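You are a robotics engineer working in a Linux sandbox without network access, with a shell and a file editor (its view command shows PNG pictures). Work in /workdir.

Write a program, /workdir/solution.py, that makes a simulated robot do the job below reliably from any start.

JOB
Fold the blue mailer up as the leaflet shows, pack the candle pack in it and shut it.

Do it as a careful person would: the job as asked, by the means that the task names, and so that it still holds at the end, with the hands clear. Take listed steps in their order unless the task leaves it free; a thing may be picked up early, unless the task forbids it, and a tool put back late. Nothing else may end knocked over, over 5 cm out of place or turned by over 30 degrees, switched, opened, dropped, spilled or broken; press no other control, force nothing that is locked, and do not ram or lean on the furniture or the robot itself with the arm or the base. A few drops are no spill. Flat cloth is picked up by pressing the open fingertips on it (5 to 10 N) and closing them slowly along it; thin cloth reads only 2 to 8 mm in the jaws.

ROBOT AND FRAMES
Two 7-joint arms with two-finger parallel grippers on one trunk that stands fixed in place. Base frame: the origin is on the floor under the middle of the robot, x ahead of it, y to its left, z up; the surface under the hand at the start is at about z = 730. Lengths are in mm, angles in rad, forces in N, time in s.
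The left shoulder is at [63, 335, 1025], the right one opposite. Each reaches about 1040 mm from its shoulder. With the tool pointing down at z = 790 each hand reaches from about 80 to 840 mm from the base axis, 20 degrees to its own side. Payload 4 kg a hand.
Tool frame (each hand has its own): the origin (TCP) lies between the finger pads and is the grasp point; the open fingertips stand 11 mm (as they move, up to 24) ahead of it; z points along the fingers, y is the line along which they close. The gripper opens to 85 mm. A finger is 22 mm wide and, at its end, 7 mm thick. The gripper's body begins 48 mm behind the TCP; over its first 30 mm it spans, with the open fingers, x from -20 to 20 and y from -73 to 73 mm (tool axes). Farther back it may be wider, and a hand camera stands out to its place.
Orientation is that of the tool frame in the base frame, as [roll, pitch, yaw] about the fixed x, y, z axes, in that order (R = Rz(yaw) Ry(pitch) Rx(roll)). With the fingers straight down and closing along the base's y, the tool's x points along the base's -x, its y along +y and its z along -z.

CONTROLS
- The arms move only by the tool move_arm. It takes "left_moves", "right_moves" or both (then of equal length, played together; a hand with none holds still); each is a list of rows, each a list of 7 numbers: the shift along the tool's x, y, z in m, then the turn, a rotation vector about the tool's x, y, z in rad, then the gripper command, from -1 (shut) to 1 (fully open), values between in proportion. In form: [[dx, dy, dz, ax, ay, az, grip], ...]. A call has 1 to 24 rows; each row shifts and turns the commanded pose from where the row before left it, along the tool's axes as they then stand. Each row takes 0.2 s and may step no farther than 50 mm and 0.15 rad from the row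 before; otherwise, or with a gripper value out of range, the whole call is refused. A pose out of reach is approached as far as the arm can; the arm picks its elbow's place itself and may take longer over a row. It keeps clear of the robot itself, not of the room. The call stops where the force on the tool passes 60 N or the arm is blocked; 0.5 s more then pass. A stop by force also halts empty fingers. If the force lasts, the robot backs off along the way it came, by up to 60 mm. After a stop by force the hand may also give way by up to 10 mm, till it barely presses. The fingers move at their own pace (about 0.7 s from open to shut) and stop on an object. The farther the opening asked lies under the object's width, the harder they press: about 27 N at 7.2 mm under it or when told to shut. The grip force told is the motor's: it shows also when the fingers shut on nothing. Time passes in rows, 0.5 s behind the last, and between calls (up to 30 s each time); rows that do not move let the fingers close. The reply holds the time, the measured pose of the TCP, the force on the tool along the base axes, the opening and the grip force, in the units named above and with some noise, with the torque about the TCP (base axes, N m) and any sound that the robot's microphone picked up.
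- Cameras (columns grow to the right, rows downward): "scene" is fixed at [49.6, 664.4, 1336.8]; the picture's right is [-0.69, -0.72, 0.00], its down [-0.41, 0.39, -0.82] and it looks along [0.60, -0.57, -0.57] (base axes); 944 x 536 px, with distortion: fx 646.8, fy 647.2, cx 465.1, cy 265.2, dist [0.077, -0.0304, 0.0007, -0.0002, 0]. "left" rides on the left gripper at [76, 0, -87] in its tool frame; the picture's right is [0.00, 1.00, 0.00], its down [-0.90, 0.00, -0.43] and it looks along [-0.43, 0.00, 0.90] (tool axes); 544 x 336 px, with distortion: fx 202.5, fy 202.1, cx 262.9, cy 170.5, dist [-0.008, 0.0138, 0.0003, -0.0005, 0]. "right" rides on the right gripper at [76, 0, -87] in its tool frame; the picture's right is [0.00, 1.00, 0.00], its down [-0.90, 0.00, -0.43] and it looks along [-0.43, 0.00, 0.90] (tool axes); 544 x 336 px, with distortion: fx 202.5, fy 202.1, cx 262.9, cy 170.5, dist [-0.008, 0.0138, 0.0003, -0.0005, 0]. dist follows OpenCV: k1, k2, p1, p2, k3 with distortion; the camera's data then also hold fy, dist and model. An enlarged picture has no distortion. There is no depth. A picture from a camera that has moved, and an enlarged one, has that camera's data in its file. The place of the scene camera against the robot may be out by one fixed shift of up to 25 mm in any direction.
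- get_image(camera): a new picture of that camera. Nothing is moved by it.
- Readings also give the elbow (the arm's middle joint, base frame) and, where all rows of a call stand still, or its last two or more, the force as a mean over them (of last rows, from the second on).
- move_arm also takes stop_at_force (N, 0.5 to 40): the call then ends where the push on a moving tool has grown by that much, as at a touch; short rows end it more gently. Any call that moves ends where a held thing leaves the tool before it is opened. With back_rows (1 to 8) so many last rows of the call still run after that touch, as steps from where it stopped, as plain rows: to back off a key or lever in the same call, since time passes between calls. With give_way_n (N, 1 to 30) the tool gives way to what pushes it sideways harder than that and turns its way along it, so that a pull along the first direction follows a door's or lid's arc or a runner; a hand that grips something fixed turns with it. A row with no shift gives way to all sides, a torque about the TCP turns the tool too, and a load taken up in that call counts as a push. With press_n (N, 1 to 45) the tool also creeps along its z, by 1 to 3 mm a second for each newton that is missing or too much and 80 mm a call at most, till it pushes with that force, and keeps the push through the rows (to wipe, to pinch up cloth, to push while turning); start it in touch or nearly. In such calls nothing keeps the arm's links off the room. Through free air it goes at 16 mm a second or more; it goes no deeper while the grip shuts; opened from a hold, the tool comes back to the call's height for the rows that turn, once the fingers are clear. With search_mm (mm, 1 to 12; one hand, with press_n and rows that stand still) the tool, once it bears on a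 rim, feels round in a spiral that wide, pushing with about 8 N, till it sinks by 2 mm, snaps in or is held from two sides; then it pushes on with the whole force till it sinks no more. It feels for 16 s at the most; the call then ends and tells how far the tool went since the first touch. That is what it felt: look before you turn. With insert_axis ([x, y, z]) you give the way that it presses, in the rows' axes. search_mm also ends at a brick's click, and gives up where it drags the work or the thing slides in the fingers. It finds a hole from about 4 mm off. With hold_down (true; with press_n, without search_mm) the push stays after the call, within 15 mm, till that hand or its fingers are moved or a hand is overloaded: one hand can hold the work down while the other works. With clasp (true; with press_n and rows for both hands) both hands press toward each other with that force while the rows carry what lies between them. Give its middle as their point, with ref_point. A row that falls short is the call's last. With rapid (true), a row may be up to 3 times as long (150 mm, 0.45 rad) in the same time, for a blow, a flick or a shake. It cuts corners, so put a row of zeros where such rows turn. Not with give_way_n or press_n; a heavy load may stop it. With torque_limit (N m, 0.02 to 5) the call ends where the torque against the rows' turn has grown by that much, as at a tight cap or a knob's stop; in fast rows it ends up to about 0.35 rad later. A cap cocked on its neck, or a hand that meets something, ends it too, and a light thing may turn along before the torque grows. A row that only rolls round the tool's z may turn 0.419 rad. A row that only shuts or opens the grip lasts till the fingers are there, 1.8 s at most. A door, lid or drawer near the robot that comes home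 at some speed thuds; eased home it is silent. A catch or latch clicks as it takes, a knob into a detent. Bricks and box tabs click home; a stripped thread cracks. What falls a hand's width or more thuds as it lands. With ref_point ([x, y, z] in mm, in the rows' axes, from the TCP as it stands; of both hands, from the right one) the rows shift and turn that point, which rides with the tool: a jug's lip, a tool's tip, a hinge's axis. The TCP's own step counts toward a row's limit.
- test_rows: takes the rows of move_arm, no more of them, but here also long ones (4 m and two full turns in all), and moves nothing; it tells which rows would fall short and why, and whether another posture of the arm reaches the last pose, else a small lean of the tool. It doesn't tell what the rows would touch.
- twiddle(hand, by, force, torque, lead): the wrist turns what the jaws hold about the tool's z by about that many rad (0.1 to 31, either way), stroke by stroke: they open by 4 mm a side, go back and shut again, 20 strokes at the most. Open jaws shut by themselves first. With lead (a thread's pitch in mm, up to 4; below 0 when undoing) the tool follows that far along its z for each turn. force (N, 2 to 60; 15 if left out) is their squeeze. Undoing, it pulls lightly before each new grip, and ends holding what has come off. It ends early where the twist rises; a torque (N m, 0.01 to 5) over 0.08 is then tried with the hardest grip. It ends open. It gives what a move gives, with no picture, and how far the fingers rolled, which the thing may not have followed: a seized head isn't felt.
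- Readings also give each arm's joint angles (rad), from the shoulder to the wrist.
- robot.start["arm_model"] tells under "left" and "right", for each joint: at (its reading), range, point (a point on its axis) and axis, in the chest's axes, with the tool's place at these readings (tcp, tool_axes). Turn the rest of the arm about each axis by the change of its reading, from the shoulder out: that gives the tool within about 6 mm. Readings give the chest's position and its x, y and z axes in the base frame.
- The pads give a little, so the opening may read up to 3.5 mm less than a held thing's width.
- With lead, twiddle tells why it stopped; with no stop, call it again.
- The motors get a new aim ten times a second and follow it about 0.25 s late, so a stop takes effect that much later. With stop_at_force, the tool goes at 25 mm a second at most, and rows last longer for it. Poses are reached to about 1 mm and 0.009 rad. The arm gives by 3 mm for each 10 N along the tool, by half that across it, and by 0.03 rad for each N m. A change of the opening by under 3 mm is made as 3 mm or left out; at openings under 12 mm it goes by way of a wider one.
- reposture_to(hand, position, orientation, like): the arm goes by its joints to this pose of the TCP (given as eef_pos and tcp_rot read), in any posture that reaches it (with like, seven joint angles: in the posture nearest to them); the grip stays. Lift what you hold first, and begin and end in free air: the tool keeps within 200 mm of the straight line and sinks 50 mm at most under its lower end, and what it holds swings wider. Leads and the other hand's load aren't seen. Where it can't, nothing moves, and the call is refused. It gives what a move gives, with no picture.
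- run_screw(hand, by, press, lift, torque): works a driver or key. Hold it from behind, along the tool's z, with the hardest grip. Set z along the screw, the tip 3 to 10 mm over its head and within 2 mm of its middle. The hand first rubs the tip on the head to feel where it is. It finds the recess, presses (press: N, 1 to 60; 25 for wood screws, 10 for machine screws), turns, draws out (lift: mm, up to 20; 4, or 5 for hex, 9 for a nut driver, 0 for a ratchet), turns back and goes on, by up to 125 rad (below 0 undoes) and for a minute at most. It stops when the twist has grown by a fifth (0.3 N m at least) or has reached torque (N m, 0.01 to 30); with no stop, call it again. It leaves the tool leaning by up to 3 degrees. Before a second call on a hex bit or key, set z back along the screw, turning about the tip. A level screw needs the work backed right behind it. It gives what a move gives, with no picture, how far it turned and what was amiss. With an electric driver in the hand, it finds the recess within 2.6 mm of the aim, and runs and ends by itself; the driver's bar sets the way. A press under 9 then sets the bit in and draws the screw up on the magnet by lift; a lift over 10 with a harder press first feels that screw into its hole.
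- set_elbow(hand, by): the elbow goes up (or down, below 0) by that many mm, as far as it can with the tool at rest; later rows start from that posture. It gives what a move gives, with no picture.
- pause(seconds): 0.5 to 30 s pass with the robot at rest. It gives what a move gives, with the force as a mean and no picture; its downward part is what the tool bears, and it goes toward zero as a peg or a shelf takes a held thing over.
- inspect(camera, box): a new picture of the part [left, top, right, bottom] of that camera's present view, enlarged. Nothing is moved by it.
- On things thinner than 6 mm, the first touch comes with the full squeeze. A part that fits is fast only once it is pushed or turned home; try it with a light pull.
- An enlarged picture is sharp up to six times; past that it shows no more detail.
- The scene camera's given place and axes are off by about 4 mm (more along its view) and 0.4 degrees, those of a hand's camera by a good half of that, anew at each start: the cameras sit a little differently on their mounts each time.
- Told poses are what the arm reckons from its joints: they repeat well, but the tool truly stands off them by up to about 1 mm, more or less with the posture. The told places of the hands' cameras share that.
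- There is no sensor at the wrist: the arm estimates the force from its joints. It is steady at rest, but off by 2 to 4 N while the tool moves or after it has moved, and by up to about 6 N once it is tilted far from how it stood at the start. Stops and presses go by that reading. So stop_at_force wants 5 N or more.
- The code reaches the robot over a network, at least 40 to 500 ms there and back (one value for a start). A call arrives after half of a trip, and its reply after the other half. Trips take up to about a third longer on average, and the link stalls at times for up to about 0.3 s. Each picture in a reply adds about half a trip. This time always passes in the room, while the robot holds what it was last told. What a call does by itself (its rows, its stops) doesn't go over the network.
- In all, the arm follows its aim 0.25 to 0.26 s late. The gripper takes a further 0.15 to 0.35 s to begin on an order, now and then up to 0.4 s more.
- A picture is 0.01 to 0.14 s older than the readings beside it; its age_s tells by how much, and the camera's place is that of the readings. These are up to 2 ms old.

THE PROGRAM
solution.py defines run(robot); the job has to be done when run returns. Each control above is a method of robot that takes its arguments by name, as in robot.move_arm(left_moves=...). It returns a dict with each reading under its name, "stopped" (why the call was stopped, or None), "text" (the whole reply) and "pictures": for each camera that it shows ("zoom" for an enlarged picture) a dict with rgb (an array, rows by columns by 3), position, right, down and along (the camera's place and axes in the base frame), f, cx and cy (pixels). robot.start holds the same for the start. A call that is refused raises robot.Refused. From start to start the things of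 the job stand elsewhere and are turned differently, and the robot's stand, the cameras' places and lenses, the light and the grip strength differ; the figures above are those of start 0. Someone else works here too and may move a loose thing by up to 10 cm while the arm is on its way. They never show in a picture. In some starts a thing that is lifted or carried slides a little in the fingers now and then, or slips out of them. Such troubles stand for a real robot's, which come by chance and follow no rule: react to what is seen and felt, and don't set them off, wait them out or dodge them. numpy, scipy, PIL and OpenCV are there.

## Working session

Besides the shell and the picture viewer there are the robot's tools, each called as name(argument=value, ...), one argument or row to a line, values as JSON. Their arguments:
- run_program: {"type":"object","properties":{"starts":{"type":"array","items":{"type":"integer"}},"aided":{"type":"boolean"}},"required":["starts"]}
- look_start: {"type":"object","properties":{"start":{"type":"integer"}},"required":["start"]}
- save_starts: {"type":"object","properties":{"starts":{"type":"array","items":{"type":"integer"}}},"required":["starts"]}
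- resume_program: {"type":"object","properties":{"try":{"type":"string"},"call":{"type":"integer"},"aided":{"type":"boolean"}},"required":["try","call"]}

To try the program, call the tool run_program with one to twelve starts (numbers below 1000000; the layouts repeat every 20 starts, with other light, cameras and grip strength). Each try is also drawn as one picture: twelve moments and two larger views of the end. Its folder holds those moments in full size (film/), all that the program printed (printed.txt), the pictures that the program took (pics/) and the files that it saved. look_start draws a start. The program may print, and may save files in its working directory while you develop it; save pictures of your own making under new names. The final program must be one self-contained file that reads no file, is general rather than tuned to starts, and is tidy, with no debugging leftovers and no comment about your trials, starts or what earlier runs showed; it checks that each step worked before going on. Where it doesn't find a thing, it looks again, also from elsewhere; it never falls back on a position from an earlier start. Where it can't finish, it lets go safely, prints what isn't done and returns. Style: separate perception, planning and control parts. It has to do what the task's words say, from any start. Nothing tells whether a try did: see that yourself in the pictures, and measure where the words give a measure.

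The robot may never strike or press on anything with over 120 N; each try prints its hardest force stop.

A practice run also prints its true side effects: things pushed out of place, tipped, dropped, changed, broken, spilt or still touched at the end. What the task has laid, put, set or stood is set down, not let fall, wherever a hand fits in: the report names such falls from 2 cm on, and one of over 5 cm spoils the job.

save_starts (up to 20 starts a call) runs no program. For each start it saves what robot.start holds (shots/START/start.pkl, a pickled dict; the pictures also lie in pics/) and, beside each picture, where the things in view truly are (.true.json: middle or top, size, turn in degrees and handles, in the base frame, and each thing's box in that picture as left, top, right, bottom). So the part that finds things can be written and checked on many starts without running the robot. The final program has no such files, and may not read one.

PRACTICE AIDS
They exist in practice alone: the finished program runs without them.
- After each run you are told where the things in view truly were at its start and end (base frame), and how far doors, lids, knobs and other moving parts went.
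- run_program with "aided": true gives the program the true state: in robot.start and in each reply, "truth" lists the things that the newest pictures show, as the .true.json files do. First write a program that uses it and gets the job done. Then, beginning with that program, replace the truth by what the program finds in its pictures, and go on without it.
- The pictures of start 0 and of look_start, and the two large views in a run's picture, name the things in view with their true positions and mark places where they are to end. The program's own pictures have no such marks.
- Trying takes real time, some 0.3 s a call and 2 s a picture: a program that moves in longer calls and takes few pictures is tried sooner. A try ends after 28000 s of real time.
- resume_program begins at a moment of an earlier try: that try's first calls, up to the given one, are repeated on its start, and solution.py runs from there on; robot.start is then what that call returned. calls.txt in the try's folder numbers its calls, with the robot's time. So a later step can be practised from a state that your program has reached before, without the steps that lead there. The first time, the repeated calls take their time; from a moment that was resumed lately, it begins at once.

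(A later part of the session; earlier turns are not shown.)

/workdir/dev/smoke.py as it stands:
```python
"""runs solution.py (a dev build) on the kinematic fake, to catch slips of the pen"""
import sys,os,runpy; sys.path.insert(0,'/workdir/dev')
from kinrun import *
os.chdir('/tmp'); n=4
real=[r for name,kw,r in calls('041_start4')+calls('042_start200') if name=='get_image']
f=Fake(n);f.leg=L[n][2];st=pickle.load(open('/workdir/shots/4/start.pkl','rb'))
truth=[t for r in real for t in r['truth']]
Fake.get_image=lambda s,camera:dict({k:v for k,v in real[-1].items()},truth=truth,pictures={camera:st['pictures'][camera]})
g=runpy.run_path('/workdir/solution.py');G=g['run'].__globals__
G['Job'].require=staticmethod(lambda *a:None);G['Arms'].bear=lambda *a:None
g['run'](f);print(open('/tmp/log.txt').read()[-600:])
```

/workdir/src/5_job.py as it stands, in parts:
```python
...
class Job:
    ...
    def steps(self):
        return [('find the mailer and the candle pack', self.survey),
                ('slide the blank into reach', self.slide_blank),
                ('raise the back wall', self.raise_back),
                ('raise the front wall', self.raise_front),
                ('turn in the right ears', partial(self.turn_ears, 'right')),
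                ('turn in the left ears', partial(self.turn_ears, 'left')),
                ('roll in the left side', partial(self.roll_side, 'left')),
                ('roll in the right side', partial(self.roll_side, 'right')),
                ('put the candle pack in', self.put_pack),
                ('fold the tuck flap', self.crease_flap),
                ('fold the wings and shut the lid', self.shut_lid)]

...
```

run_program(
  starts=[200,201,202,203,207,212,218,219],
  aided=true,
)

```text
start 200: the program ran to its end; ended at 527 s after 335 calls; force stops 0; side effects: none; picture: runs/043_start200/film.png
truly, at the start (base frame, mm): blue mailer middle [413.0, 125.0, 731.0], turned -102.0 degrees; candle pack middle [626.0, -89.0, 748.0], turned 69.0 degrees; blue mailer inside top [417.0, 124.0, 733.0], turned -102.0 degrees; cooker leg middle [510.0, -215.0, 798.0], turned -90.0 degrees; cooker leg middle [555.0, -215.0, 798.0], turned -90.0 degrees; cooker leg middle [600.0, -215.0, 798.0], turned -90.0 degrees; cooker leg middle [645.0, -215.0, 798.0], turned -90.0 degrees; blue mailer left wall top middle [446.0, 275.0, 731.0], turned to 0.0 degrees (shut 90.0, open 0.0); blue mailer left outer wall middle [440.0, 245.0, 731.0], turned to -0.0 degrees (shut 90.0, open 0.0); blue mailer left inner wall middle [453.0, 305.0, 731.0], turned to 0.0 degrees (shut 90.0, open 0.0); blue mailer left back ear middle [519.0, 221.0, 731.0], turned to 0.0 degrees (shut 90.0, open 0.0); wick knob middle [427.0, -255.0, 739.0], turned 90.0 degrees; blue mailer left front ear middle [357.0, 257.0, 731.0], turned to -0.0 degrees (shut 90.0, open 0.0); filler cap middle [427.0, -320.0, 741.0], turned 90.0 degrees; blue mailer left lid wing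 middle [599.0, 190.0, 731.0], turned to 0.0 degrees (shut 90.0, open 0.0); blue mailer right lid wing middle [554.0, -14.0, 731.0], turned to 0.0 degrees (shut 90.0, open 0.0)
truly, at the end (base frame, mm): cooker leg middle [510.0, -215.0, 798.0], turned -90.0 degrees; cooker leg middle [555.0, -215.0, 798.0], turned -90.0 degrees; cooker leg middle [600.0, -215.0, 798.0], turned -90.0 degrees; cooker leg middle [645.0, -215.0, 798.0], turned -90.0 degrees; blue mailer right wall top middle [560.0, -58.0, 787.0], turned to 84.9 degrees (shut 90.0, open 0.0); blue mailer left wall top middle [562.0, 127.0, 786.0], turned to 93.3 degrees (shut 90.0, open 0.0); blue mailer right outer wall middle [560.0, -62.0, 759.0], turned to 89.5 degrees (shut 90.0, open 0.0); blue mailer left outer wall middle [562.0, 130.0, 759.0], turned to 89.5 degrees (shut 90.0, open 0.0); blue mailer right lid wing middle [560.0, -51.0, 764.0], turned to 88.8 degrees (shut 90.0, open 0.0); blue mailer left lid wing middle [562.0, 119.0, 764.0], turned to 88.8 degrees (shut 90.0, open 0.0); blue mailer left inner wall middle [562.0, 123.0, 759.0], turned to 86.0 degrees (shut 90.0, open 0.0); wick knob middle [427.0, -255.0, 739.0], turned 90.0 degrees; cooker top middle [587.0, -367.0, 744.0], turned -90.0 degrees; blue mailer lid middle [561.0, 34.0, 784.0], turned to 91.4 degrees (shut 90.0, open 0.0); blue mailer front wall middle [504.0, 35.0, 759.0], turned to 89.3 degrees (shut 90.0, open 0.0); blue mailer tuck flap middle [507.0, 35.0, 758.0], turned to 88.1 degrees (shut 90.0, open 0.0)
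truly, parts that move: blue mailer left wall top turns from 90 (shut) to 0 (open) degrees: 0 at the start, 0 to 98.7 on the way, 93.3 at the end; blue mailer left outer wall turns from 90 (shut) to 0 (open) degrees: -0 at the start, -0 to 90.5 on the way, 89.5 at the end; blue mailer left inner wall turns from 90 (shut) to 0 (open) degrees: 0 at the start, 0 to 109.3 on the way, 86 at the end; blue mailer left back ear turns from 90 (shut) to 0 (open) degrees: 0 at the start, -30.8 to 161 on the way, 89.5 at the end; blue mailer left front ear turns from 90 (shut) to 0 (open) degrees: -0 at the start, -47.5 to 168.2 on the way, 89.5 at the end; blue mailer left lid wing turns from 90 (shut) to 0 (open) degrees: 0 at the start, -7.4 to 96 on the way, 88.8 at the end; blue mailer right lid wing turns from 90 (shut) to 0 (open) degrees: 0 at the start, -1.4 to 95.2 on the way, 88.8 at the end; blue mailer front wall turns from 90 (shut) to 0 (open) degrees: 0 at the start, 0 to 151.5 on the way, 89.3 at the end
The mailer is folded, packed and shut.

start 201: the program ran to its end; ended at 313 s after 209 calls; force stops 0; side effects: yard towel is still touched; picture: runs/043_start201/film.png
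truly, at the start (base frame, mm): blue mailer middle [354.0, 77.0, 731.0], turned -82.0 degrees; candle pack middle [544.0, -183.0, 748.0], turned 122.0 degrees; blue mailer inside top [358.0, 77.0, 733.0], turned -82.0 degrees; slat clip middle [372.0, 582.0, 781.0], turned 90.0 degrees; cooker leg middle [500.0, -315.0, 798.0], turned -90.0 degrees; cooker leg middle [545.0, -315.0, 798.0], turned -90.0 degrees; cooker leg middle [455.0, -315.0, 798.0], turned -90.0 degrees; slat clip middle [372.0, 503.0, 781.0], turned -90.0 degrees; cooker leg middle [410.0, -315.0, 798.0], turned -90.0 degrees; slat clip middle [432.0, 582.0, 781.0], turned 90.0 degrees; slat clip middle [432.0, 503.0, 781.0], turned -90.0 degrees; slat clip middle [492.0, 582.0, 781.0], turned 90.0 degrees; blue mailer right back ear middle [452.0, -28.0, 731.0], turned to 0.0 degrees (shut 90.0, open 0.0); blue mailer right inner wall middle [379.0, -106.0, 731.0], turned to 0.0 degrees (shut 90.0, open 0.0); slat clip middle [492.0, 503.0, 781.0], turned -90.0 degrees; blue mailer right lid wing middle [534.0, -5.0, 731.0], turned to 0.0 degrees (shut 90.0, open 0.0)
truly, at the end (base frame, mm): blue mailer middle [444.0, 115.0, 731.0], turned -85.0 degrees; candle pack middle [544.0, -183.0, 748.0], turned 122.0 degrees; blue mailer inside top [448.0, 115.0, 733.0], turned -85.0 degrees; blue mailer tuck flap middle [535.0, 122.0, 917.0], turned to 1.2 degrees (shut 90.0, open 0.0); blue mailer right lid wing middle [529.0, 17.0, 841.0], turned to -0.0 degrees (shut 90.0, open 0.0); blue mailer lid middle [521.0, 121.0, 840.0], turned to 0.6 degrees (shut 90.0, open 0.0); blue mailer right front ear middle [419.0, 22.0, 758.0], turned to 94.6 degrees (shut 90.0, open 0.0); blue mailer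 left front ear middle [369.0, 225.0, 758.0], turned to -22.3 degrees (shut 90.0, open 0.0); blue mailer left lid wing middle [512.0, 226.0, 841.0], turned to 0.0 degrees (shut 90.0, open 0.0); blue mailer front wall middle [387.0, 111.0, 759.0], turned to 89.8 degrees (shut 90.0, open 0.0); blue mailer right back ear middle [488.0, 26.0, 762.0], turned to 90.0 degrees (shut 90.0, open 0.0); blue mailer right outer wall middle [454.0, -8.0, 732.0], turned to 0.1 degrees (shut 90.0, open 0.0); blue mailer right wall top middle [456.0, -39.0, 732.0], turned to 0.8 degrees (shut 90.0, open 0.0); blue mailer back wall middle [506.0, 120.0, 759.0], turned to 78.9 degrees (shut 90.0, open 0.0); blue mailer left back ear middle [473.0, 211.0, 762.0], turned to 88.7 degrees (shut 90.0, open 0.0); blue mailer right inner wall middle [459.0, -69.0, 732.0], turned to 0.3 degrees (shut 90.0, open 0.0)
truly, parts that move: blue mailer right back ear turns from 90 (shut) to 0 (open) degrees: 0 at the start, -13.5 to 161 on the way, 90 at the end; blue mailer right inner wall turns from 90 (shut) to 0 (open) degrees: 0 at the start, -0.1 to 0.3 on the way, 0.3 at the end; blue mailer right lid wing turns from 90 (shut) to 0 (open) degrees: 0 at the start, 0 to 0 on the way, -0 at the end; blue mailer left back ear turns from 90 (shut) to 0 (open) degrees: 0 at the start, -28.3 to 159.2 on the way, 88.7 at the end; blue mailer left inner wall turns from 90 (shut) to 0 (open) degrees: 0 at the start, 0 to 0.1 on the way, 0.1 at the end; blue mailer left wall top turns from 90 (shut) to 0 (open) degrees: 0 at the start, 0 to 2.1 on the way, 1.1 at the end; blue mailer left lid wing turns from 90 (shut) to 0 (open) degrees: 0 at the start, 0 to 0 on the way, 0 at the end; blue mailer left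 outer wall turns from 90 (shut) to 0 (open) degrees: -0 at the start, -0 to 2.3 on the way, 0.2 at the end
Could not turn in the left ears: out of reach
Could not turn in the left ears: out of reach
Could not turn in the left ears: out of reach
Could not turn in the left ears: out of reach
Not done: turn in the left ears; roll in the left side; roll in the right side; put the candle pack in; fold t

start 202: the program ran to its end; ended at 616 s after 337 calls; force stops 0; side effects: none; picture: runs/043_start202/film.png
truly, at the start (base frame, mm): blue mailer middle [374.0, -99.0, 731.0], turned -76.0 degrees; candle pack middle [566.0, -275.0, 748.0], turned 18.0 degrees; blue mailer inside top [378.0, -98.0, 733.0], turned -76.0 degrees; cooker top middle [537.0, -517.0, 744.0], turned -90.0 degrees; blue mailer left back ear middle [426.0, 35.0, 731.0], turned to 0.0 degrees (shut 90.0, open 0.0); blue mailer left lid wing middle [511.0, 43.0, 731.0], turned to 0.0 degrees (shut 90.0, open 0.0); cooker leg middle [505.0, -365.0, 798.0], turned -90.0 degrees; cooker leg middle [550.0, -365.0, 798.0], turned -90.0 degrees; cooker leg middle [460.0, -365.0, 798.0], turned -90.0 degrees; cooker leg middle [595.0, -365.0, 798.0], turned -90.0 degrees; blue mailer left outer wall middle [344.0, 21.0, 731.0], turned to -0.0 degrees (shut 90.0, open 0.0); blue mailer left wall top middle [337.0, 51.0, 731.0], turned to 0.0 degrees (shut 90.0, open 0.0); blue mailer back wall middle [456.0, -79.0, 731.0], turned to -0.0 degrees (shut 90.0, open 0.0); filler strainer middle [377.0, -535.0, 746.0], turned -90.0 degrees; blue mailer lid middle [536.0, -59.0, 731.0], turned to -0.0 degrees (shut 90.0, open 0.0); blue mailer left inner wall middle [329.0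, 80.0, 731.0], turned to 0.0 degrees (shut 90.0, open 0.0)
truly, at the end (base frame, mm): blue mailer right wall top middle [544.0, -79.0, 787.0], turned to 84.3 degrees (shut 90.0, open 0.0); blue mailer left wall top middle [546.0, 106.0, 787.0], turned to 86.4 degrees (shut 90.0, open 0.0); blue mailer left outer wall middle [546.0, 109.0, 759.0], turned to 89.5 degrees (shut 90.0, open 0.0); blue mailer right outer wall middle [544.0, -83.0, 759.0], turned to 89.5 degrees (shut 90.0, open 0.0); blue mailer left lid wing middle [546.0, 98.0, 764.0], turned to 88.8 degrees (shut 90.0, open 0.0); blue mailer right lid wing middle [544.0, -71.0, 764.0], turned to 88.8 degrees (shut 90.0, open 0.0); blue mailer left inner wall middle [546.0, 102.0, 760.0], turned to 92.9 degrees (shut 90.0, open 0.0); link bar middle [512.0, 363.0, 748.0], turned -90.0 degrees; link bar middle [512.0, 403.0, 748.0], turned -90.0 degrees; blue mailer lid middle [545.0, 13.0, 784.0], turned to 91.4 degrees (shut 90.0, open 0.0); slat clip middle [542.0, 453.0, 781.0], turned -90.0 degrees; slat clip middle [482.0, 453.0, 781.0], turned -90.0 degrees; blue mailer front wall middle [488.0, 14.0, 759.0], turned to 89.3 degrees (shut 90.0, open 0.0); blue mailer tuck flap middle [491.0, 14.0, 758.0], turned to 88.1 degrees (shut 90.0, open 0.0); slat clip middle [422.0, 453.0, 781.0], turned -90.0 degrees; blue mailer back wall middle [601.0, 13.0, 759.0], turned to 91.0 degrees (shut 90.0, open 0.0)
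truly, parts that move: blue mailer left back ear turns from 90 (shut) to 0 (open) degrees: 0 at the start, -28.3 to 159.7 on the way, 89.5 at the end; blue mailer left lid wing turns from 90 (shut) to 0 (open) degrees: 0 at the start, -8.4 to 96.5 on the way, 88.8 at the end; blue mailer left outer wall turns from 90 (shut) to 0 (open) degrees: -0 at the start, -0 to 90 on the way, 89.5 at the end; blue mailer left wall top turns from 90 (shut) to 0 (open) degrees: 0 at the start, 0 to 98.2 on the way, 86.4 at the end; blue mailer back wall turns from 90 (shut) to 0 (open) degrees: -0 at the start, -0.1 to 148 on the way, 91 at the end; blue mailer lid turns from 90 (shut) to 0 (open) degrees: -0 at the start, -3.5 to 91.4 on the way, 91.4 at the end; blue mailer left inner wall turns from 90 (shut) to 0 (open) degrees: 0 at the start, 0 to 109.4 on the way, 92.9 at the end; blue mailer right outer wall turns from 90 (shut) to 0 (open) degrees: -0 at the start, -0 to 90.5 on the way, 89.5 at the end
The mailer is folded, packed and shut.

start 203: the program ran to its end; ended at 585 s after 363 calls; force stops 0; side effects: none; picture: runs/043_start203/film.png
truly, at the start (base frame, mm): blue mailer middle [426.0, 18.0, 731.0], turned 6.0 degrees; candle pack middle [496.0, -152.0, 748.0], turned 175.0 degrees; blue mailer inside top [426.0, 22.0, 733.0], turned 6.0 degrees; cooker leg middle [505.0, -315.0, 798.0], turned -90.0 degrees; cooker leg middle [550.0, -315.0, 798.0], turned -90.0 degrees; cooker leg middle [460.0, -315.0, 798.0], turned -90.0 degrees; cooker leg middle [595.0, -315.0, 798.0], turned -90.0 degrees; wick knob middle [377.0, -355.0, 739.0], turned 90.0 degrees; cooker top middle [537.0, -467.0, 744.0], turned -90.0 degrees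; filler cap middle [377.0, -420.0, 741.0], turned 90.0 degrees; blue mailer left lid wing middle [306.0, 175.0, 731.0], turned to 0.0 degrees (shut 90.0, open 0.0); blue mailer lid middle [410.0, 184.0, 731.0], turned to -0.0 degrees (shut 90.0, open 0.0); blue mailer left back ear middle [302.0, 89.0, 731.0], turned to 0.0 degrees (shut 90.0, open 0.0); blue mailer back wall middle [418.0, 102.0, 731.0], turned to -0.0 degrees (shut 90.0, open 0.0); filler strainer middle [377.0, -485.0, 746.0], turned -90.0 degrees; blue mailer tuck flap middle [402.0, 262.0, 731.0], turned to -0.0 degrees (shut 90.0, open 0.0)
truly, at the end (base frame, mm): cooker leg middle [505.0, -315.0, 798.0], turned -90.0 degrees; cooker leg middle [550.0, -315.0, 798.0], turned -90.0 degrees; cooker leg middle [460.0, -315.0, 798.0], turned -90.0 degrees; cooker leg middle [595.0, -315.0, 798.0], turned -90.0 degrees; blue mailer left wall top middle [546.0, 102.0, 787.0], turned to 86.6 degrees (shut 90.0, open 0.0); blue mailer right wall top middle [547.0, -83.0, 786.0], turned to 91.3 degrees (shut 90.0, open 0.0); blue mailer left outer wall middle [546.0, 105.0, 759.0], turned to 89.5 degrees (shut 90.0, open 0.0); blue mailer right outer wall middle [547.0, -87.0, 759.0], turned to 89.5 degrees (shut 90.0, open 0.0); blue mailer right lid wing middle [547.0, -76.0, 764.0], turned to 88.8 degrees (shut 90.0, open 0.0); blue mailer left lid wing middle [546.0, 94.0, 764.0], turned to 88.8 degrees (shut 90.0, open 0.0); link bar middle [512.0, 413.0, 748.0], turned -90.0 degrees; blue mailer lid middle [547.0, 9.0, 784.0], turned to 91.0 degrees (shut 90.0, open 0.0); wick knob middle [377.0, -355.0, 739.0], turned 90.0 degrees; blue mailer front wall middle [490.0, 9.0, 759.0], turned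 to 89.1 degrees (shut 90.0, open 0.0); blue mailer tuck flap middle [493.0, 9.0, 758.0], turned to 88.5 degrees (shut 90.0, open 0.0); blue mailer back wall middle [602.0, 10.0, 759.0], turned to 91.4 degrees (shut 90.0, open 0.0)
truly, parts that move: blue mailer left lid wing turns from 90 (shut) to 0 (open) degrees: 0 at the start, -9.6 to 95.4 on the way, 88.8 at the end; blue mailer lid turns from 90 (shut) to 0 (open) degrees: -0 at the start, -4.6 to 91 on the way, 91 at the end; blue mailer left back ear turns from 90 (shut) to 0 (open) degrees: 0 at the start, -27.9 to 159.6 on the way, 89.5 at the end; blue mailer back wall turns from 90 (shut) to 0 (open) degrees: -0 at the start, -0 to 147.2 on the way, 91.4 at the end; blue mailer tuck flap turns from 90 (shut) to 0 (open) degrees: -0 at the start, -0 to 107.8 on the way, 88.5 at the end; blue mailer right lid wing turns from 90 (shut) to 0 (open) degrees: 0 at the start, -1.2 to 96 on the way, 88.8 at the end; blue mailer front wall turns from 90 (shut) to 0 (open) degrees: 0 at the start, 0 to 150.7 on the way, 89.1 at the end; blue mailer left front ear turns from 90 (shut) to 0 (open) degrees: -0 at the start, -44.5 to 170.2 on the way, 89.5 at the end
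Could not raise the front wall: the front wall is not between the fingers
The mailer is folded, packed and shut.

start 207: the program ran to its end; ended at 614 s after 375 calls; force stops 0; side effects: none; picture: runs/043_start207/film.png
truly, at the start (base frame, mm): blue mailer middle [472.0, 178.0, 731.0], turned -68.0 degrees; candle pack middle [704.0, -28.0, 748.0], turned -110.0 degrees; blue mailer inside top [475.0, 180.0, 733.0], turned -68.0 degrees; wick carrier middle [472.0, -405.0, 749.0], turned -90.0 degrees; blue mailer left front ear middle [351.0, 255.0, 731.0], turned to -0.0 degrees (shut 90.0, open 0.0); filler strainer middle [477.0, -335.0, 746.0], turned -90.0 degrees; blue mailer front wall middle [394.0, 146.0, 731.0], turned to 0.0 degrees (shut 90.0, open 0.0); blue mailer left outer wall middle [425.0, 292.0, 731.0], turned to -0.0 degrees (shut 90.0, open 0.0); blue mailer left wall top middle [413.0, 321.0, 731.0], turned to 0.0 degrees (shut 90.0, open 0.0); blue mailer left inner wall middle [401.0, 349.0, 731.0], turned to 0.0 degrees (shut 90.0, open 0.0); filler cap middle [477.0, -270.0, 741.0], turned 90.0 degrees; cooker top middle [637.0, -317.0, 744.0], turned -90.0 degrees; blue mailer left back ear middle [503.0, 318.0, 731.0], turned to 0.0 degrees (shut 90.0, open 0.0); blue mailer right front ear middle [440.0, 38.0, 731.0], turned to -0.0 degrees (shut 90.0, open 0.0); blue mailer back wall middle [550.0, 210.0, 731.0], turned to -0.0 degrees (shut 90.0, open 0.0); cooker leaflet middle [871.0, -545.0, 863.0], turned -90.0 degrees
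truly, at the end (base frame, mm): blue mailer middle [562.0, 86.0, 731.0], turned -92.0 degrees; blue mailer tuck flap middle [501.0, 88.0, 828.0], turned to 58.6 degrees (shut 90.0, open 0.0); blue mailer right lid wing middle [556.0, 1.0, 796.0], turned to 87.9 degrees (shut 90.0, open 0.0); blue mailer left lid wing middle [562.0, 171.0, 796.0], turned to 87.9 degrees (shut 90.0, open 0.0); blue mailer right wall top middle [558.0, -7.0, 787.0], turned to 83.3 degrees (shut 90.0, open 0.0); blue mailer left wall top middle [565.0, 178.0, 787.0], turned to 86.9 degrees (shut 90.0, open 0.0); blue mailer lid middle [570.0, 85.0, 813.0], turned to 60.5 degrees (shut 90.0, open 0.0); cooker leg middle [560.0, -165.0, 798.0], turned -90.0 degrees; blue mailer right outer wall middle [558.0, -10.0, 759.0], turned to 89.5 degrees (shut 90.0, open 0.0); blue mailer right inner wall middle [558.0, -3.0, 760.0], turned to 95.9 degrees (shut 90.0, open 0.0); blue mailer left outer wall middle [565.0, 182.0, 759.0], turned to 89.5 degrees (shut 90.0, open 0.0); blue mailer front wall middle [505.0, 88.0, 759.0], turned to 88.9 degrees (shut 90.0, open 0.0); cooker leg middle [605.0, -165.0, 798.0], turned -90.0 degrees; wick knob middle [477.0, -205.0, 739.0], turned 90.0 degrees; cooker leg middle [650.0, -165.0, 798.0], turned -90.0 degrees; blue mailer back wall middle [618.0, 84.0, 759.0], turned to 90.5 degrees (shut 90.0, open 0.0)
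truly, parts that move: blue mailer left front ear turns from 90 (shut) to 0 (open) degrees: -0 at the start, -34.8 to 169.6 on the way, 89.5 at the end; blue mailer front wall turns from 90 (shut) to 0 (open) degrees: 0 at the start, 0 to 148.4 on the way, 88.9 at the end; blue mailer left outer wall turns from 90 (shut) to 0 (open) degrees: -0 at the start, -0 to 90.1 on the way, 89.5 at the end; blue mailer left wall top turns from 90 (shut) to 0 (open) degrees: 0 at the start, 0 to 98.7 on the way, 86.9 at the end; blue mailer left inner wall turns from 90 (shut) to 0 (open) degrees: 0 at the start, 0 to 105.5 on the way, 89.4 at the end; blue mailer left back ear turns from 90 (shut) to 0 (open) degrees: 0 at the start, -30.1 to 158.5 on the way, 89.5 at the end; blue mailer right front ear turns from 90 (shut) to 0 (open) degrees: -0 at the start, -34.8 to 167.6 on the way, 89.5 at the end; blue mailer back wall turns from 90 (shut) to 0 (open) degrees: -0 at the start, -0 to 148 on the way, 90.5 at the end
Could not fold the wings and shut the lid: the lid is not down
Could not fold the wings and shut the lid: out of reach
The left hand was held up while leaving: out of reach
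Could not fold the wings and shut the lid: out of reach
The left hand was held up while leaving: out of reach
Could not fold the wings and shut the lid: out of reach
The left hand was held up while leaving: out of reach
Not done: fold the wings and shut the lid

start 212: the program ran to its end; ended at 658 s after 365 calls; force stops 0; side effects: none; picture: runs/043_start212/film.png
truly, at the start (base frame, mm): blue mailer middle [456.0, 127.0, 731.0], turned -124.0 degrees; candle pack middle [452.0, -130.0, 748.0], turned 8.0 degrees; blue mailer inside top [459.0, 125.0, 733.0], turned -124.0 degrees; cooker leg middle [510.0, -215.0, 798.0], turned -90.0 degrees; cooker leg middle [555.0, -215.0, 798.0], turned -90.0 degrees; cooker leg middle [600.0, -215.0, 798.0], turned -90.0 degrees; cooker leg middle [645.0, -215.0, 798.0], turned -90.0 degrees; blue mailer left front ear middle [453.0, 271.0, 731.0], turned to -0.0 degrees (shut 90.0, open 0.0); blue mailer left outer wall middle [525.0, 230.0, 731.0], turned to -0.0 degrees (shut 90.0, open 0.0); blue mailer left wall top middle [542.0, 256.0, 731.0], turned to 0.0 degrees (shut 90.0, open 0.0); blue mailer left inner wall middle [559.0, 281.0, 731.0], turned to 0.0 degrees (shut 90.0, open 0.0); blue mailer front wall middle [387.0, 174.0, 731.0], turned to 0.0 degrees (shut 90.0, open 0.0); blue mailer right lid wing middle [537.0, -53.0, 731.0], turned to 0.0 degrees (shut 90.0, open 0.0); blue mailer left back ear middle [590.0, 179.0, 731.0], turned to 0.0 degrees (shut 90.0, open 0.0); wick knob middle [427.0, -255.0, 739.0], turned 90.0 degrees; blue mailer right back ear middle [460.0, -16.0, 731.0], turned to 0.0 degrees (shut 90.0, open 0.0)
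truly, at the end (base frame, mm): cooker leg middle [510.0, -215.0, 798.0], turned -90.0 degrees; cooker leg middle [555.0, -215.0, 798.0], turned -90.0 degrees; cooker leg middle [600.0, -215.0, 798.0], turned -90.0 degrees; cooker leg middle [645.0, -215.0, 798.0], turned -90.0 degrees; blue mailer right wall top middle [552.0, -54.0, 786.0], turned to 94.2 degrees (shut 90.0, open 0.0); blue mailer left wall top middle [556.0, 131.0, 787.0], turned to 88.4 degrees (shut 90.0, open 0.0); blue mailer right outer wall middle [552.0, -57.0, 759.0], turned to 89.5 degrees (shut 90.0, open 0.0); blue mailer left outer wall middle [556.0, 135.0, 759.0], turned to 89.5 degrees (shut 90.0, open 0.0); blue mailer right lid wing middle [553.0, -46.0, 764.0], turned to 88.8 degrees (shut 90.0, open 0.0); blue mailer left lid wing middle [556.0, 123.0, 764.0], turned to 88.8 degrees (shut 90.0, open 0.0); blue mailer right inner wall middle [552.0, -50.0, 759.0], turned to 85.1 degrees (shut 90.0, open 0.0); wick knob middle [427.0, -255.0, 739.0], turned 90.0 degrees; filler cap middle [427.0, -320.0, 741.0], turned 90.0 degrees; blue mailer lid middle [555.0, 39.0, 784.0], turned to 91.4 degrees (shut 90.0, open 0.0); cooker top middle [587.0, -367.0, 744.0], turned -90.0 degrees; blue mailer front wall middle [497.0, 40.0, 759.0], turned to 89.3 degrees (shut 90.0, open 0.0)
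truly, parts that move: blue mailer left front ear turns from 90 (shut) to 0 (open) degrees: -0 at the start, -43.5 to 169.7 on the way, 89.5 at the end; blue mailer left outer wall turns from 90 (shut) to 0 (open) degrees: -0 at the start, -0 to 90.3 on the way, 89.5 at the end; blue mailer left wall top turns from 90 (shut) to 0 (open) degrees: 0 at the start, 0 to 98.2 on the way, 88.4 at the end; blue mailer left inner wall turns from 90 (shut) to 0 (open) degrees: 0 at the start, 0 to 109.2 on the way, 90.8 at the end; blue mailer front wall turns from 90 (shut) to 0 (open) degrees: 0 at the start, 0 to 150.5 on the way, 89.3 at the end; blue mailer right lid wing turns from 90 (shut) to 0 (open) degrees: 0 at the start, -1.1 to 96 on the way, 88.8 at the end; blue mailer left back ear turns from 90 (shut) to 0 (open) degrees: 0 at the start, -30.4 to 160.2 on the way, 89.5 at the end; blue mailer right back ear turns from 90 (shut) to 0 (open) degrees: 0 at the start, -13.5 to 160.9 on the way, 89.5 at the end
Could not raise the front wall: the front wall is not between the fingers
The mailer is folded, packed and shut.

start 218: the program ran to its end; ended at 576 s after 364 calls; force stops 0; side effects: none; picture: runs/043_start218/film.png
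truly, at the start (base frame, mm): blue mailer middle [355.0, 127.0, 731.0], turned -79.0 degrees; candle pack middle [512.0, -118.0, 748.0], turned -110.0 degrees; blue mailer inside top [359.0, 128.0, 733.0], turned -79.0 degrees; cooker leg middle [545.0, -265.0, 798.0], turned -90.0 degrees; cooker leg middle [500.0, -265.0, 798.0], turned -90.0 degrees; cooker leg middle [455.0, -265.0, 798.0], turned -90.0 degrees; cooker leg middle [410.0, -265.0, 798.0], turned -90.0 degrees; blue mailer right inner wall middle [392.0, -54.0, 731.0], turned to 0.0 degrees (shut 90.0, open 0.0); blue mailer right back ear middle [459.0, 28.0, 731.0], turned to 0.0 degrees (shut 90.0, open 0.0); blue mailer left lid wing middle [498.0, 262.0, 731.0], turned to 0.0 degrees (shut 90.0, open 0.0); blue mailer right wall top middle [386.0, -25.0, 731.0], turned to 0.0 degrees (shut 90.0, open 0.0); blue mailer left back ear middle [413.0, 258.0, 731.0], turned to 0.0 degrees (shut 90.0, open 0.0); blue mailer right lid wing middle [540.0, 58.0, 731.0], turned to 0.0 degrees (shut 90.0, open 0.0); blue mailer right outer wall middle [379.0, 6.0, 731.0], turned to -0.0 degrees (shut 90.0, open 0.0); blue mailer lid middle [518.0, 160.0, 731.0], turned to -0.0 degrees (shut 90.0, open 0.0); blue mailer back wall middle [437.0, 143.0, 731.0], turned to -0.0 degrees (shut 90.0, open 0.0)
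truly, at the end (base frame, mm): blue mailer middle [542.0, 38.0, 731.0], turned -89.0 degrees; cooker leg middle [500.0, -265.0, 798.0], turned -90.0 degrees; cooker leg middle [545.0, -265.0, 798.0], turned -90.0 degrees; cooker leg middle [455.0, -265.0, 798.0], turned -90.0 degrees; cooker leg middle [410.0, -265.0, 798.0], turned -90.0 degrees; blue mailer left wall top middle [541.0, 131.0, 787.0], turned to 88.0 degrees (shut 90.0, open 0.0); blue mailer right wall top middle [543.0, -55.0, 786.0], turned to 93.4 degrees (shut 90.0, open 0.0); blue mailer left outer wall middle [540.0, 134.0, 759.0], turned to 89.5 degrees (shut 90.0, open 0.0); blue mailer right outer wall middle [543.0, -58.0, 759.0], turned to 89.5 degrees (shut 90.0, open 0.0); blue mailer right front ear middle [511.0, -55.0, 758.0], turned to 89.5 degrees (shut 90.0, open 0.0); blue mailer left lid wing middle [541.0, 123.0, 764.0], turned to 88.8 degrees (shut 90.0, open 0.0); blue mailer left inner wall middle [541.0, 127.0, 760.0], turned to 91.2 degrees (shut 90.0, open 0.0); blue mailer right lid wing middle [544.0, -47.0, 764.0], turned to 88.8 degrees (shut 90.0, open 0.0); blue mailer right inner wall middle [543.0, -51.0, 759.0], turned to 85.8 degrees (shut 90.0, open 0.0); blue mailer lid middle [543.0, 38.0, 784.0], turned to 91.5 degrees (shut 90.0, open 0.0); link bar middle [462.0, 463.0, 748.0], turned -90.0 degrees
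truly, parts that move: blue mailer right inner wall turns from 90 (shut) to 0 (open) degrees: 0 at the start, 0 to 102.8 on the way, 85.8 at the end; blue mailer right back ear turns from 90 (shut) to 0 (open) degrees: 0 at the start, -13.5 to 160.7 on the way, 89.5 at the end; blue mailer left lid wing turns from 90 (shut) to 0 (open) degrees: 0 at the start, -8 to 95.6 on the way, 88.8 at the end; blue mailer right wall top turns from 90 (shut) to 0 (open) degrees: 0 at the start, 0 to 98.7 on the way, 93.4 at the end; blue mailer left back ear turns from 90 (shut) to 0 (open) degrees: 0 at the start, -28.4 to 160.1 on the way, 89.5 at the end; blue mailer right lid wing turns from 90 (shut) to 0 (open) degrees: 0 at the start, -1.5 to 95.8 on the way, 88.8 at the end; blue mailer right outer wall turns from 90 (shut) to 0 (open) degrees: -0 at the start, -0.1 to 90 on the way, 89.5 at the end; blue mailer lid turns from 90 (shut) to 0 (open) degrees: -0 at the start, -4.6 to 91.5 on the way, 91.5 at the end
Could not turn in the left ears: out of reach
The mailer is folded, packed and shut.

start 219: the program ran to its end; ended at 531 s after 348 calls; force stops 0; side effects: none; picture: runs/043_start219/film.png
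truly, at the start (base frame, mm): blue mailer middle [505.0, 204.0, 731.0], turned 8.0 degrees; candle pack middle [581.0, -13.0, 748.0], turned 10.0 degrees; blue mailer inside top [505.0, 208.0, 733.0], turned 8.0 degrees; cooker leg middle [510.0, -215.0, 798.0], turned -90.0 degrees; cooker leg middle [555.0, -215.0, 798.0], turned -90.0 degrees; cooker leg middle [600.0, -215.0, 798.0], turned -90.0 degrees; blue mailer left front ear middle [401.0, 106.0, 731.0], turned to -0.0 degrees (shut 90.0, open 0.0); cooker leg middle [645.0, -215.0, 798.0], turned -90.0 degrees; blue mailer front wall middle [517.0, 121.0, 731.0], turned to 0.0 degrees (shut 90.0, open 0.0); wick knob middle [427.0, -255.0, 739.0], turned 90.0 degrees; blue mailer left inner wall middle [323.0, 178.0, 731.0], turned to -0.0 degrees (shut 90.0, open 0.0); blue mailer left wall top middle [353.0, 182.0, 731.0], turned to -0.0 degrees (shut 90.0, open 0.0); blue mailer left outer wall middle [383.0, 187.0, 731.0], turned to -0.0 degrees (shut 90.0, open 0.0); blue mailer left back ear middle [378.0, 269.0, 731.0], turned to 0.0 degrees (shut 90.0, open 0.0); filler cap middle [427.0, -320.0, 741.0], turned 90.0 degrees; blue mailer right front ear middle [633.0, 138.0, 731.0], turned to -0.0 degrees (shut 90.0, open 0.0)
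truly, at the end (base frame, mm): cooker leg middle [555.0, -215.0, 798.0], turned -90.0 degrees; cooker leg middle [510.0, -215.0, 798.0], turned -90.0 degrees; cooker leg middle [600.0, -215.0, 798.0], turned -90.0 degrees; cooker leg middle [645.0, -215.0, 798.0], turned -90.0 degrees; blue mailer right wall top middle [577.0, -3.0, 786.0], turned to 92.2 degrees (shut 90.0, open 0.0); blue mailer left wall top middle [576.0, 182.0, 787.0], turned to 88.8 degrees (shut 90.0, open 0.0); blue mailer right outer wall middle [577.0, -7.0, 759.0], turned to 89.5 degrees (shut 90.0, open 0.0); blue mailer left outer wall middle [576.0, 185.0, 759.0], turned to 89.5 degrees (shut 90.0, open 0.0); blue mailer right lid wing middle [577.0, 4.0, 764.0], turned to 88.8 degrees (shut 90.0, open 0.0); blue mailer left lid wing middle [577.0, 174.0, 764.0], turned to 88.8 degrees (shut 90.0, open 0.0); blue mailer right inner wall middle [577.0, 1.0, 759.0], turned to 87.1 degrees (shut 90.0, open 0.0); wick knob middle [427.0, -255.0, 739.0], turned 90.0 degrees; blue mailer lid middle [577.0, 89.0, 784.0], turned to 91.3 degrees (shut 90.0, open 0.0); link bar middle [562.0, 513.0, 748.0], turned -90.0 degrees; blue mailer front wall middle [520.0, 89.0, 759.0], turned to 89.3 degrees (shut 90.0, open 0.0); blue mailer tuck flap middle [523.0, 89.0, 758.0], turned to 88.2 degrees (shut 90.0, open 0.0)
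truly, parts that move: blue mailer left front ear turns from 90 (shut) to 0 (open) degrees: -0 at the start, -44.1 to 169.4 on the way, 89.5 at the end; blue mailer front wall turns from 90 (shut) to 0 (open) degrees: 0 at the start, 0 to 150.6 on the way, 89.3 at the end; blue mailer left inner wall turns from 90 (shut) to 0 (open) degrees: -0 at the start, -0 to 110.5 on the way, 90.4 at the end; blue mailer left wall top turns from 90 (shut) to 0 (open) degrees: -0 at the start, -0 to 98 on the way, 88.8 at the end; blue mailer left outer wall turns from 90 (shut) to 0 (open) degrees: -0 at the start, -0 to 90 on the way, 89.5 at the end; blue mailer left back ear turns from 90 (shut) to 0 (open) degrees: 0 at the start, -29 to 159.8 on the way, 89.5 at the end; blue mailer right front ear turns from 90 (shut) to 0 (open) degrees: -0 at the start, -44.1 to 168.4 on the way, 89.5 at the end; blue mailer back wall turns from 90 (shut) to 0 (open) degrees: -0 at the start, -0 to 146.8 on the way, 91.1 at the end
The mailer is folded, packed and shut.
```

```bash
cd /workdir
cp -r src old/src2; Q() { sed "s/ q\[[^]]*\]//g"; }; grep -n -B7 -A4 "PRINT" runs/043_start201/log.txt | cut -c1-330 | head -24; echo; grep -B3 "PRINT Could" runs/043_start218/log.txt | cut -c1-330
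```

```text
99-[140] turn_ears:739  t=234 L(58,40,24) F(0,-1,-2) q[-24,85,-87,136,118,88,-29,1071] -> bm=(0,1,2|0,0) bw=80 lbe=159
100-[141] turn_ears:740 paus t=237 
101-[142] turn_ears:741  t=238 L(120,27,27) F(-0,-1,-2) q[-60,96,-89,141,120,63,-1,984] -> bm=(0,0,2|0,0) bw=79 lbe=89
102-[143] turn_ears:742  t=240 L(210,-31,190) F(0,-0,-2) q[-70,78,-114,114,52,81,34,1117] 
103-[144] turn_ears:735  t=241 L(211,-13,189) F(0,-1,-1) q[-66,79,-113,109,52,85,41,1108] 
104-   look turn_ears:736 [442.9 116.  -85.1] [-0. -0.] 0.0
105-[148] turn_ears:738  t=244 L(132,-105,95) F(-1,2,-2) q[-52,44,-86,145,76,37,-6,1332] left hand out of reach, approached as far as the arm can: row 5 (row 5: joint 4 at its end (1 is at the shoulder); short by 38.0 mm and 0.0 rad) 
106:PRINT Could not turn in the left ears: out of reach
107-[149] let_go:578  t=246 L(146,-116,152) F(0,1,-3) w16.1 q[-67,45,-107,141,57,49,9,1326] 
108-[150] let_go:578  t=247 L(146,-116,240) F(-1,0,-2) w16.1 q[-54,36,-107,117,35,78,20,1367] 
109-[151] let_go:578  t=250 R(86,-56,92) F(-1,1,-0) w18.7 q[-14,73,-89,112,76,54,-2,1152] -> bm=(0,0,1|0,0)
110-[152] let_go:578  t=251 R(86,-57,240) F(1,-1,0) w18.7 q[9,54,-87,80,54,94,6,1278] 
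--
114-   look hold_front:608 [442.9 116.  -85.1] [-0.1 -0.1] 0.1
115-[161] hold_front:609  t=257 R(57,-57,40) F(-2,2,1) w30.0 q[-9,75,-79,111,82,46,-6,1142] 
116-[162] hold_front:610  t=259 R(58,-56,39) F(-1,1,0) w2.9 q[-9,75,-79,111,82,46,-6,1143] -> bm=(0,0,2|0,0)
117-[163] turn_ears:735 repo t=262 L(211,-12,190) F(-1,2,-2) w16.1 q[-67,77,-110,109,50,82,43,1124] 
118-[165] turn_ears:736 get_ t=0 -> bm=(0,0,1|0,0)
119-   look turn_ears:736 [442.9 115.9 -85. ] [ 0. -0.] 0.1
120-[167] turn_ears:738  t=264 L(129,-102,88) F(1,0,1) q[-50,47,-86,145,80,41,-11,1314] left hand out of reach, approached as far as the arm can: row 5 (row 5: joint 4 at its end (1 is at the shoulder); short by 29.0 mm and 0.0 rad) -> bm=(0,0,2|-0,0)
121:PRINT Could not turn in the left ears: out of reach
122-[168] let_go:578  t=266 L(144,-111,144) F(1,0,-1) w16.1 q[-64,47,-105,141,60,50,5,1316] 
123-[169] let_go:578  t=268 L(144,-112,239) F(0,2,-2) w16.1 q[-52,38,-107,117,37,79,17,1361] 
124-[170] let_go:578  t=270 R(86,-58,93) F(-2,1,-1) w18.7 q[-14,70,-86,112,73,51,-1,1173] -> bm=(0,0,1|-0,0)

[147] turn_ears:735  t=260 L(211,-25,188) F(2,-0,-1) q[-73,74,-106,105,47,83,53,1143] 
   look turn_ears:736 [440.6 163.7 -88.4] [ 0.5 -0. ] 0.0
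[151] turn_ears:738  t=264 L(115,-92,32) F(1,0,1) q[-55,71,-86,145,93,58,-5,1170] left hand out of reach, approached as far as the arm can: row 6 (row 6: joint 4 at its end (1 is at the shoulder); short by 10.0 mm and 0.0 rad) 
PRINT Could not turn in the left ears: out of reach
```

```bash
cd /workdir && Q() { sed "s/ q\[[^]]*\]//g"; }; for s in 207 200; do echo == $s; grep -E "enter_wings|enter_flap|shut_lid" runs/043_start$s/log.txt | Q | sed 's/enter_//; s/shut_lid/s/' | cut -c1-170 | sed -n '9,34p'; done
```

```text
== 207
[319] wings:895 set_ t=487 R(81,19,128) F(0,-0,1) w2.9 -> cp=(0,-5,21|0,0)
[320] wings:896  t=489 L(82,-10,102) F(0,0,2) w2.9 R(82,-9,101) F(2,-0,4) w2.9 -> bm=(0,3,1|0,0) bw=91 cp=(0,-3,21|0,0) fw=90 lid=27 llw=95 rlw=95
[321] wings:897  t=490 L(81,-20,78) F(-1,2,2) w2.9 R(82,-19,77) F(0,0,5) w2.9 -> cp=(0,-3,21|-1,0) lid=46
[322] flap:905  t=493 L(130,-70,196) F(-0,-1,-1) w28.3 -> llw=87
[323] flap:906  t=496 L(8,-24,144) F(-1,-2,1) w69.9 -> tf=31
[324] flap:907  t=500 R(170,-60,169) F(-2,-3,-0) w26.8 -> bm=(-1,2,1|0,0) cp=(-1,-4,21|-1,0) lid=44 rlw=87 tf=35
[325] flap:908  t=502 R(170,-60,169) F(-1,-2,0) w26.8 -> tf=36
[328] flap:909 get_ t=0 -> bm=(-1,1,1|0,0)
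   look flap:909 [566.4  87.  -90.2] [-1.   1.7] 0.1
[329] flap:910  t=505 R(171,-61,169) F(-2,-2,0) w26.8 
[330] flap:911 set_ t=507 R(172,-62,169) F(-1,0,1) w26.8 -> tf=37
[331] flap:912  t=510 R(-11,70,33) F(-1,-2,0) w26.8 -> cp=(0,-6,21|-1,0) lid=43 tf=38
[332] flap:913  t=514 L(8,-14,87) F(1,-5,4) w71.2 -> bm=(0,2,1|-1,0) cp=(0,-4,21|-1,0) lid=53 llw=88 rlw=88 tf=101
[333] flap:914  t=515 L(7,-13,77) F(0,-1,13) w74.5 -> lid=63 tf=103
[334] flap:915  t=518 R(55,-11,95) F(-4,0,3) 
[335] flap:916  t=519 R(55,-12,94) F(-0,4,19) -> fw=89 tf=102
[336] flap:917  t=522 L(210,-30,192) F(1,-1,-0) -> fw=85 lid=64 tf=97
[337] s:879  t=524 R(55,-7,91) F(6,6,54) -> bw=85 fw=84 lfe=89 lid=71 low=89 tf=88
[338] s:880 paus t=533 -> bm=(0,1,1|-1,0) bw=84 fw=83 lfe=90 lid=73 lwt=87 row=89 tf=85
[339] s:881  t=536 R(211,-30,190) F(-0,-2,2) -> bm=(1,-4,1|-2,0) cp=(1,-10,21|-3,0) low=90 row=90 tf=59
[340] s:883 repo t=546 L(210,-30,191) F(0,-2,-1) 
[341] s:883 repo t=552 R(210,-29,190) F(-1,0,0) 
   look s:883 [561.7  85.7 -92.1] [ 1.4 -4.7] -1.9
[345] s:875  t=553 L(209,-39,220) F(-0,-2,-2) 
[346] s:875  t=554 R(211,-23,220) F(-0,-0,-1) 
[348] s:876 get_ t=0 -> lid=60
== 200
[308] wings:895 set_ t=459 L(80,21,129) F(-1,2,-2) w3.2 -> cp=(1,-2,21|179,0)
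[309] wings:895 set_ t=461 R(81,20,129) F(-2,-1,1) w3.2 -> bm=(0,2,1|0,0) cp=(2,-2,21|-180,0)
[310] wings:896  t=462 L(81,-9,101) F(-1,2,2) w3.2 R(82,-9,101) F(-1,3,3) w3.2 -> bm=(0,5,1|0,0) bw=91 cp=(2,-1,21|-180,0) lid=27 llw=95 lwt=93 rlw=94
[311] wings:897  t=464 L(81,-20,77) F(-0,3,3) w3.2 R(82,-20,77) F(-1,1,4) w3.2 -> cp=(2,-2,21|-180,0) lid=46
[312] flap:905  t=467 L(130,-70,196) F(0,1,-1) w30.0 -> llw=87
[313] flap:906  t=470 L(7,-23,144) F(0,0,2) w69.9 -> tf=33
[314] flap:907  t=473 R(170,-61,170) F(-1,0,2) w24.4 -> bm=(1,5,1|-1,0) cp=(3,-3,21|179,0) lid=44 rlw=87 tf=36
[315] flap:908  t=475 R(172,-60,170) F(-0,-0,1) w24.4 -> tf=37
   look flap:909 [558.6  35.1 -89.8] [1.3 4.6] -0.4
[319] flap:910  t=478 R(170,-63,169) F(-1,1,1) w24.4 
[320] flap:911 set_ t=480 R(170,-63,170) F(-1,2,2) w24.4 
[321] flap:912  t=484 R(-11,71,34) F(-3,0,2) w24.4 -> tf=38
[322] flap:913  t=487 L(8,-13,86) F(-0,-3,2) w70.9 -> bm=(1,2,1|-1,0) cp=(3,-5,21|180,0) lid=54 llw=88 rlw=88 tf=102
[323] flap:914  t=489 L(7,-13,75) F(1,-0,12) w73.2 -> lid=66 tf=107
[324] flap:915  t=491 R(57,-13,93) F(-1,0,2) -> lid=68
[325] flap:916  t=492 R(57,-16,82) F(-1,2,4) -> lid=73 tf=104
[326] flap:917  t=496 L(210,-30,191) F(-1,-0,-2) -> lid=74 tf=102
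[327] s:879  t=497 R(56,-20,56) F(-0,-2,11) -> fw=89 lid=91 llw=89 rlw=89 tf=88
[328] s:880 paus t=506 -> lid=92
[329] s:881  t=509 R(211,-30,191) F(-2,-1,1) -> lid=91
[330] s:883 repo t=519 L(210,-29,190) F(1,1,-1) 
[331] s:883 repo t=525 R(210,-30,190) F(-2,-1,1) 
[332] s:883 set_ t=526 R(210,-30,190) F(-2,-1,1) 
   look s:883 [560.9  34.4 -90.6] [0.8 2.3] -0.8
```

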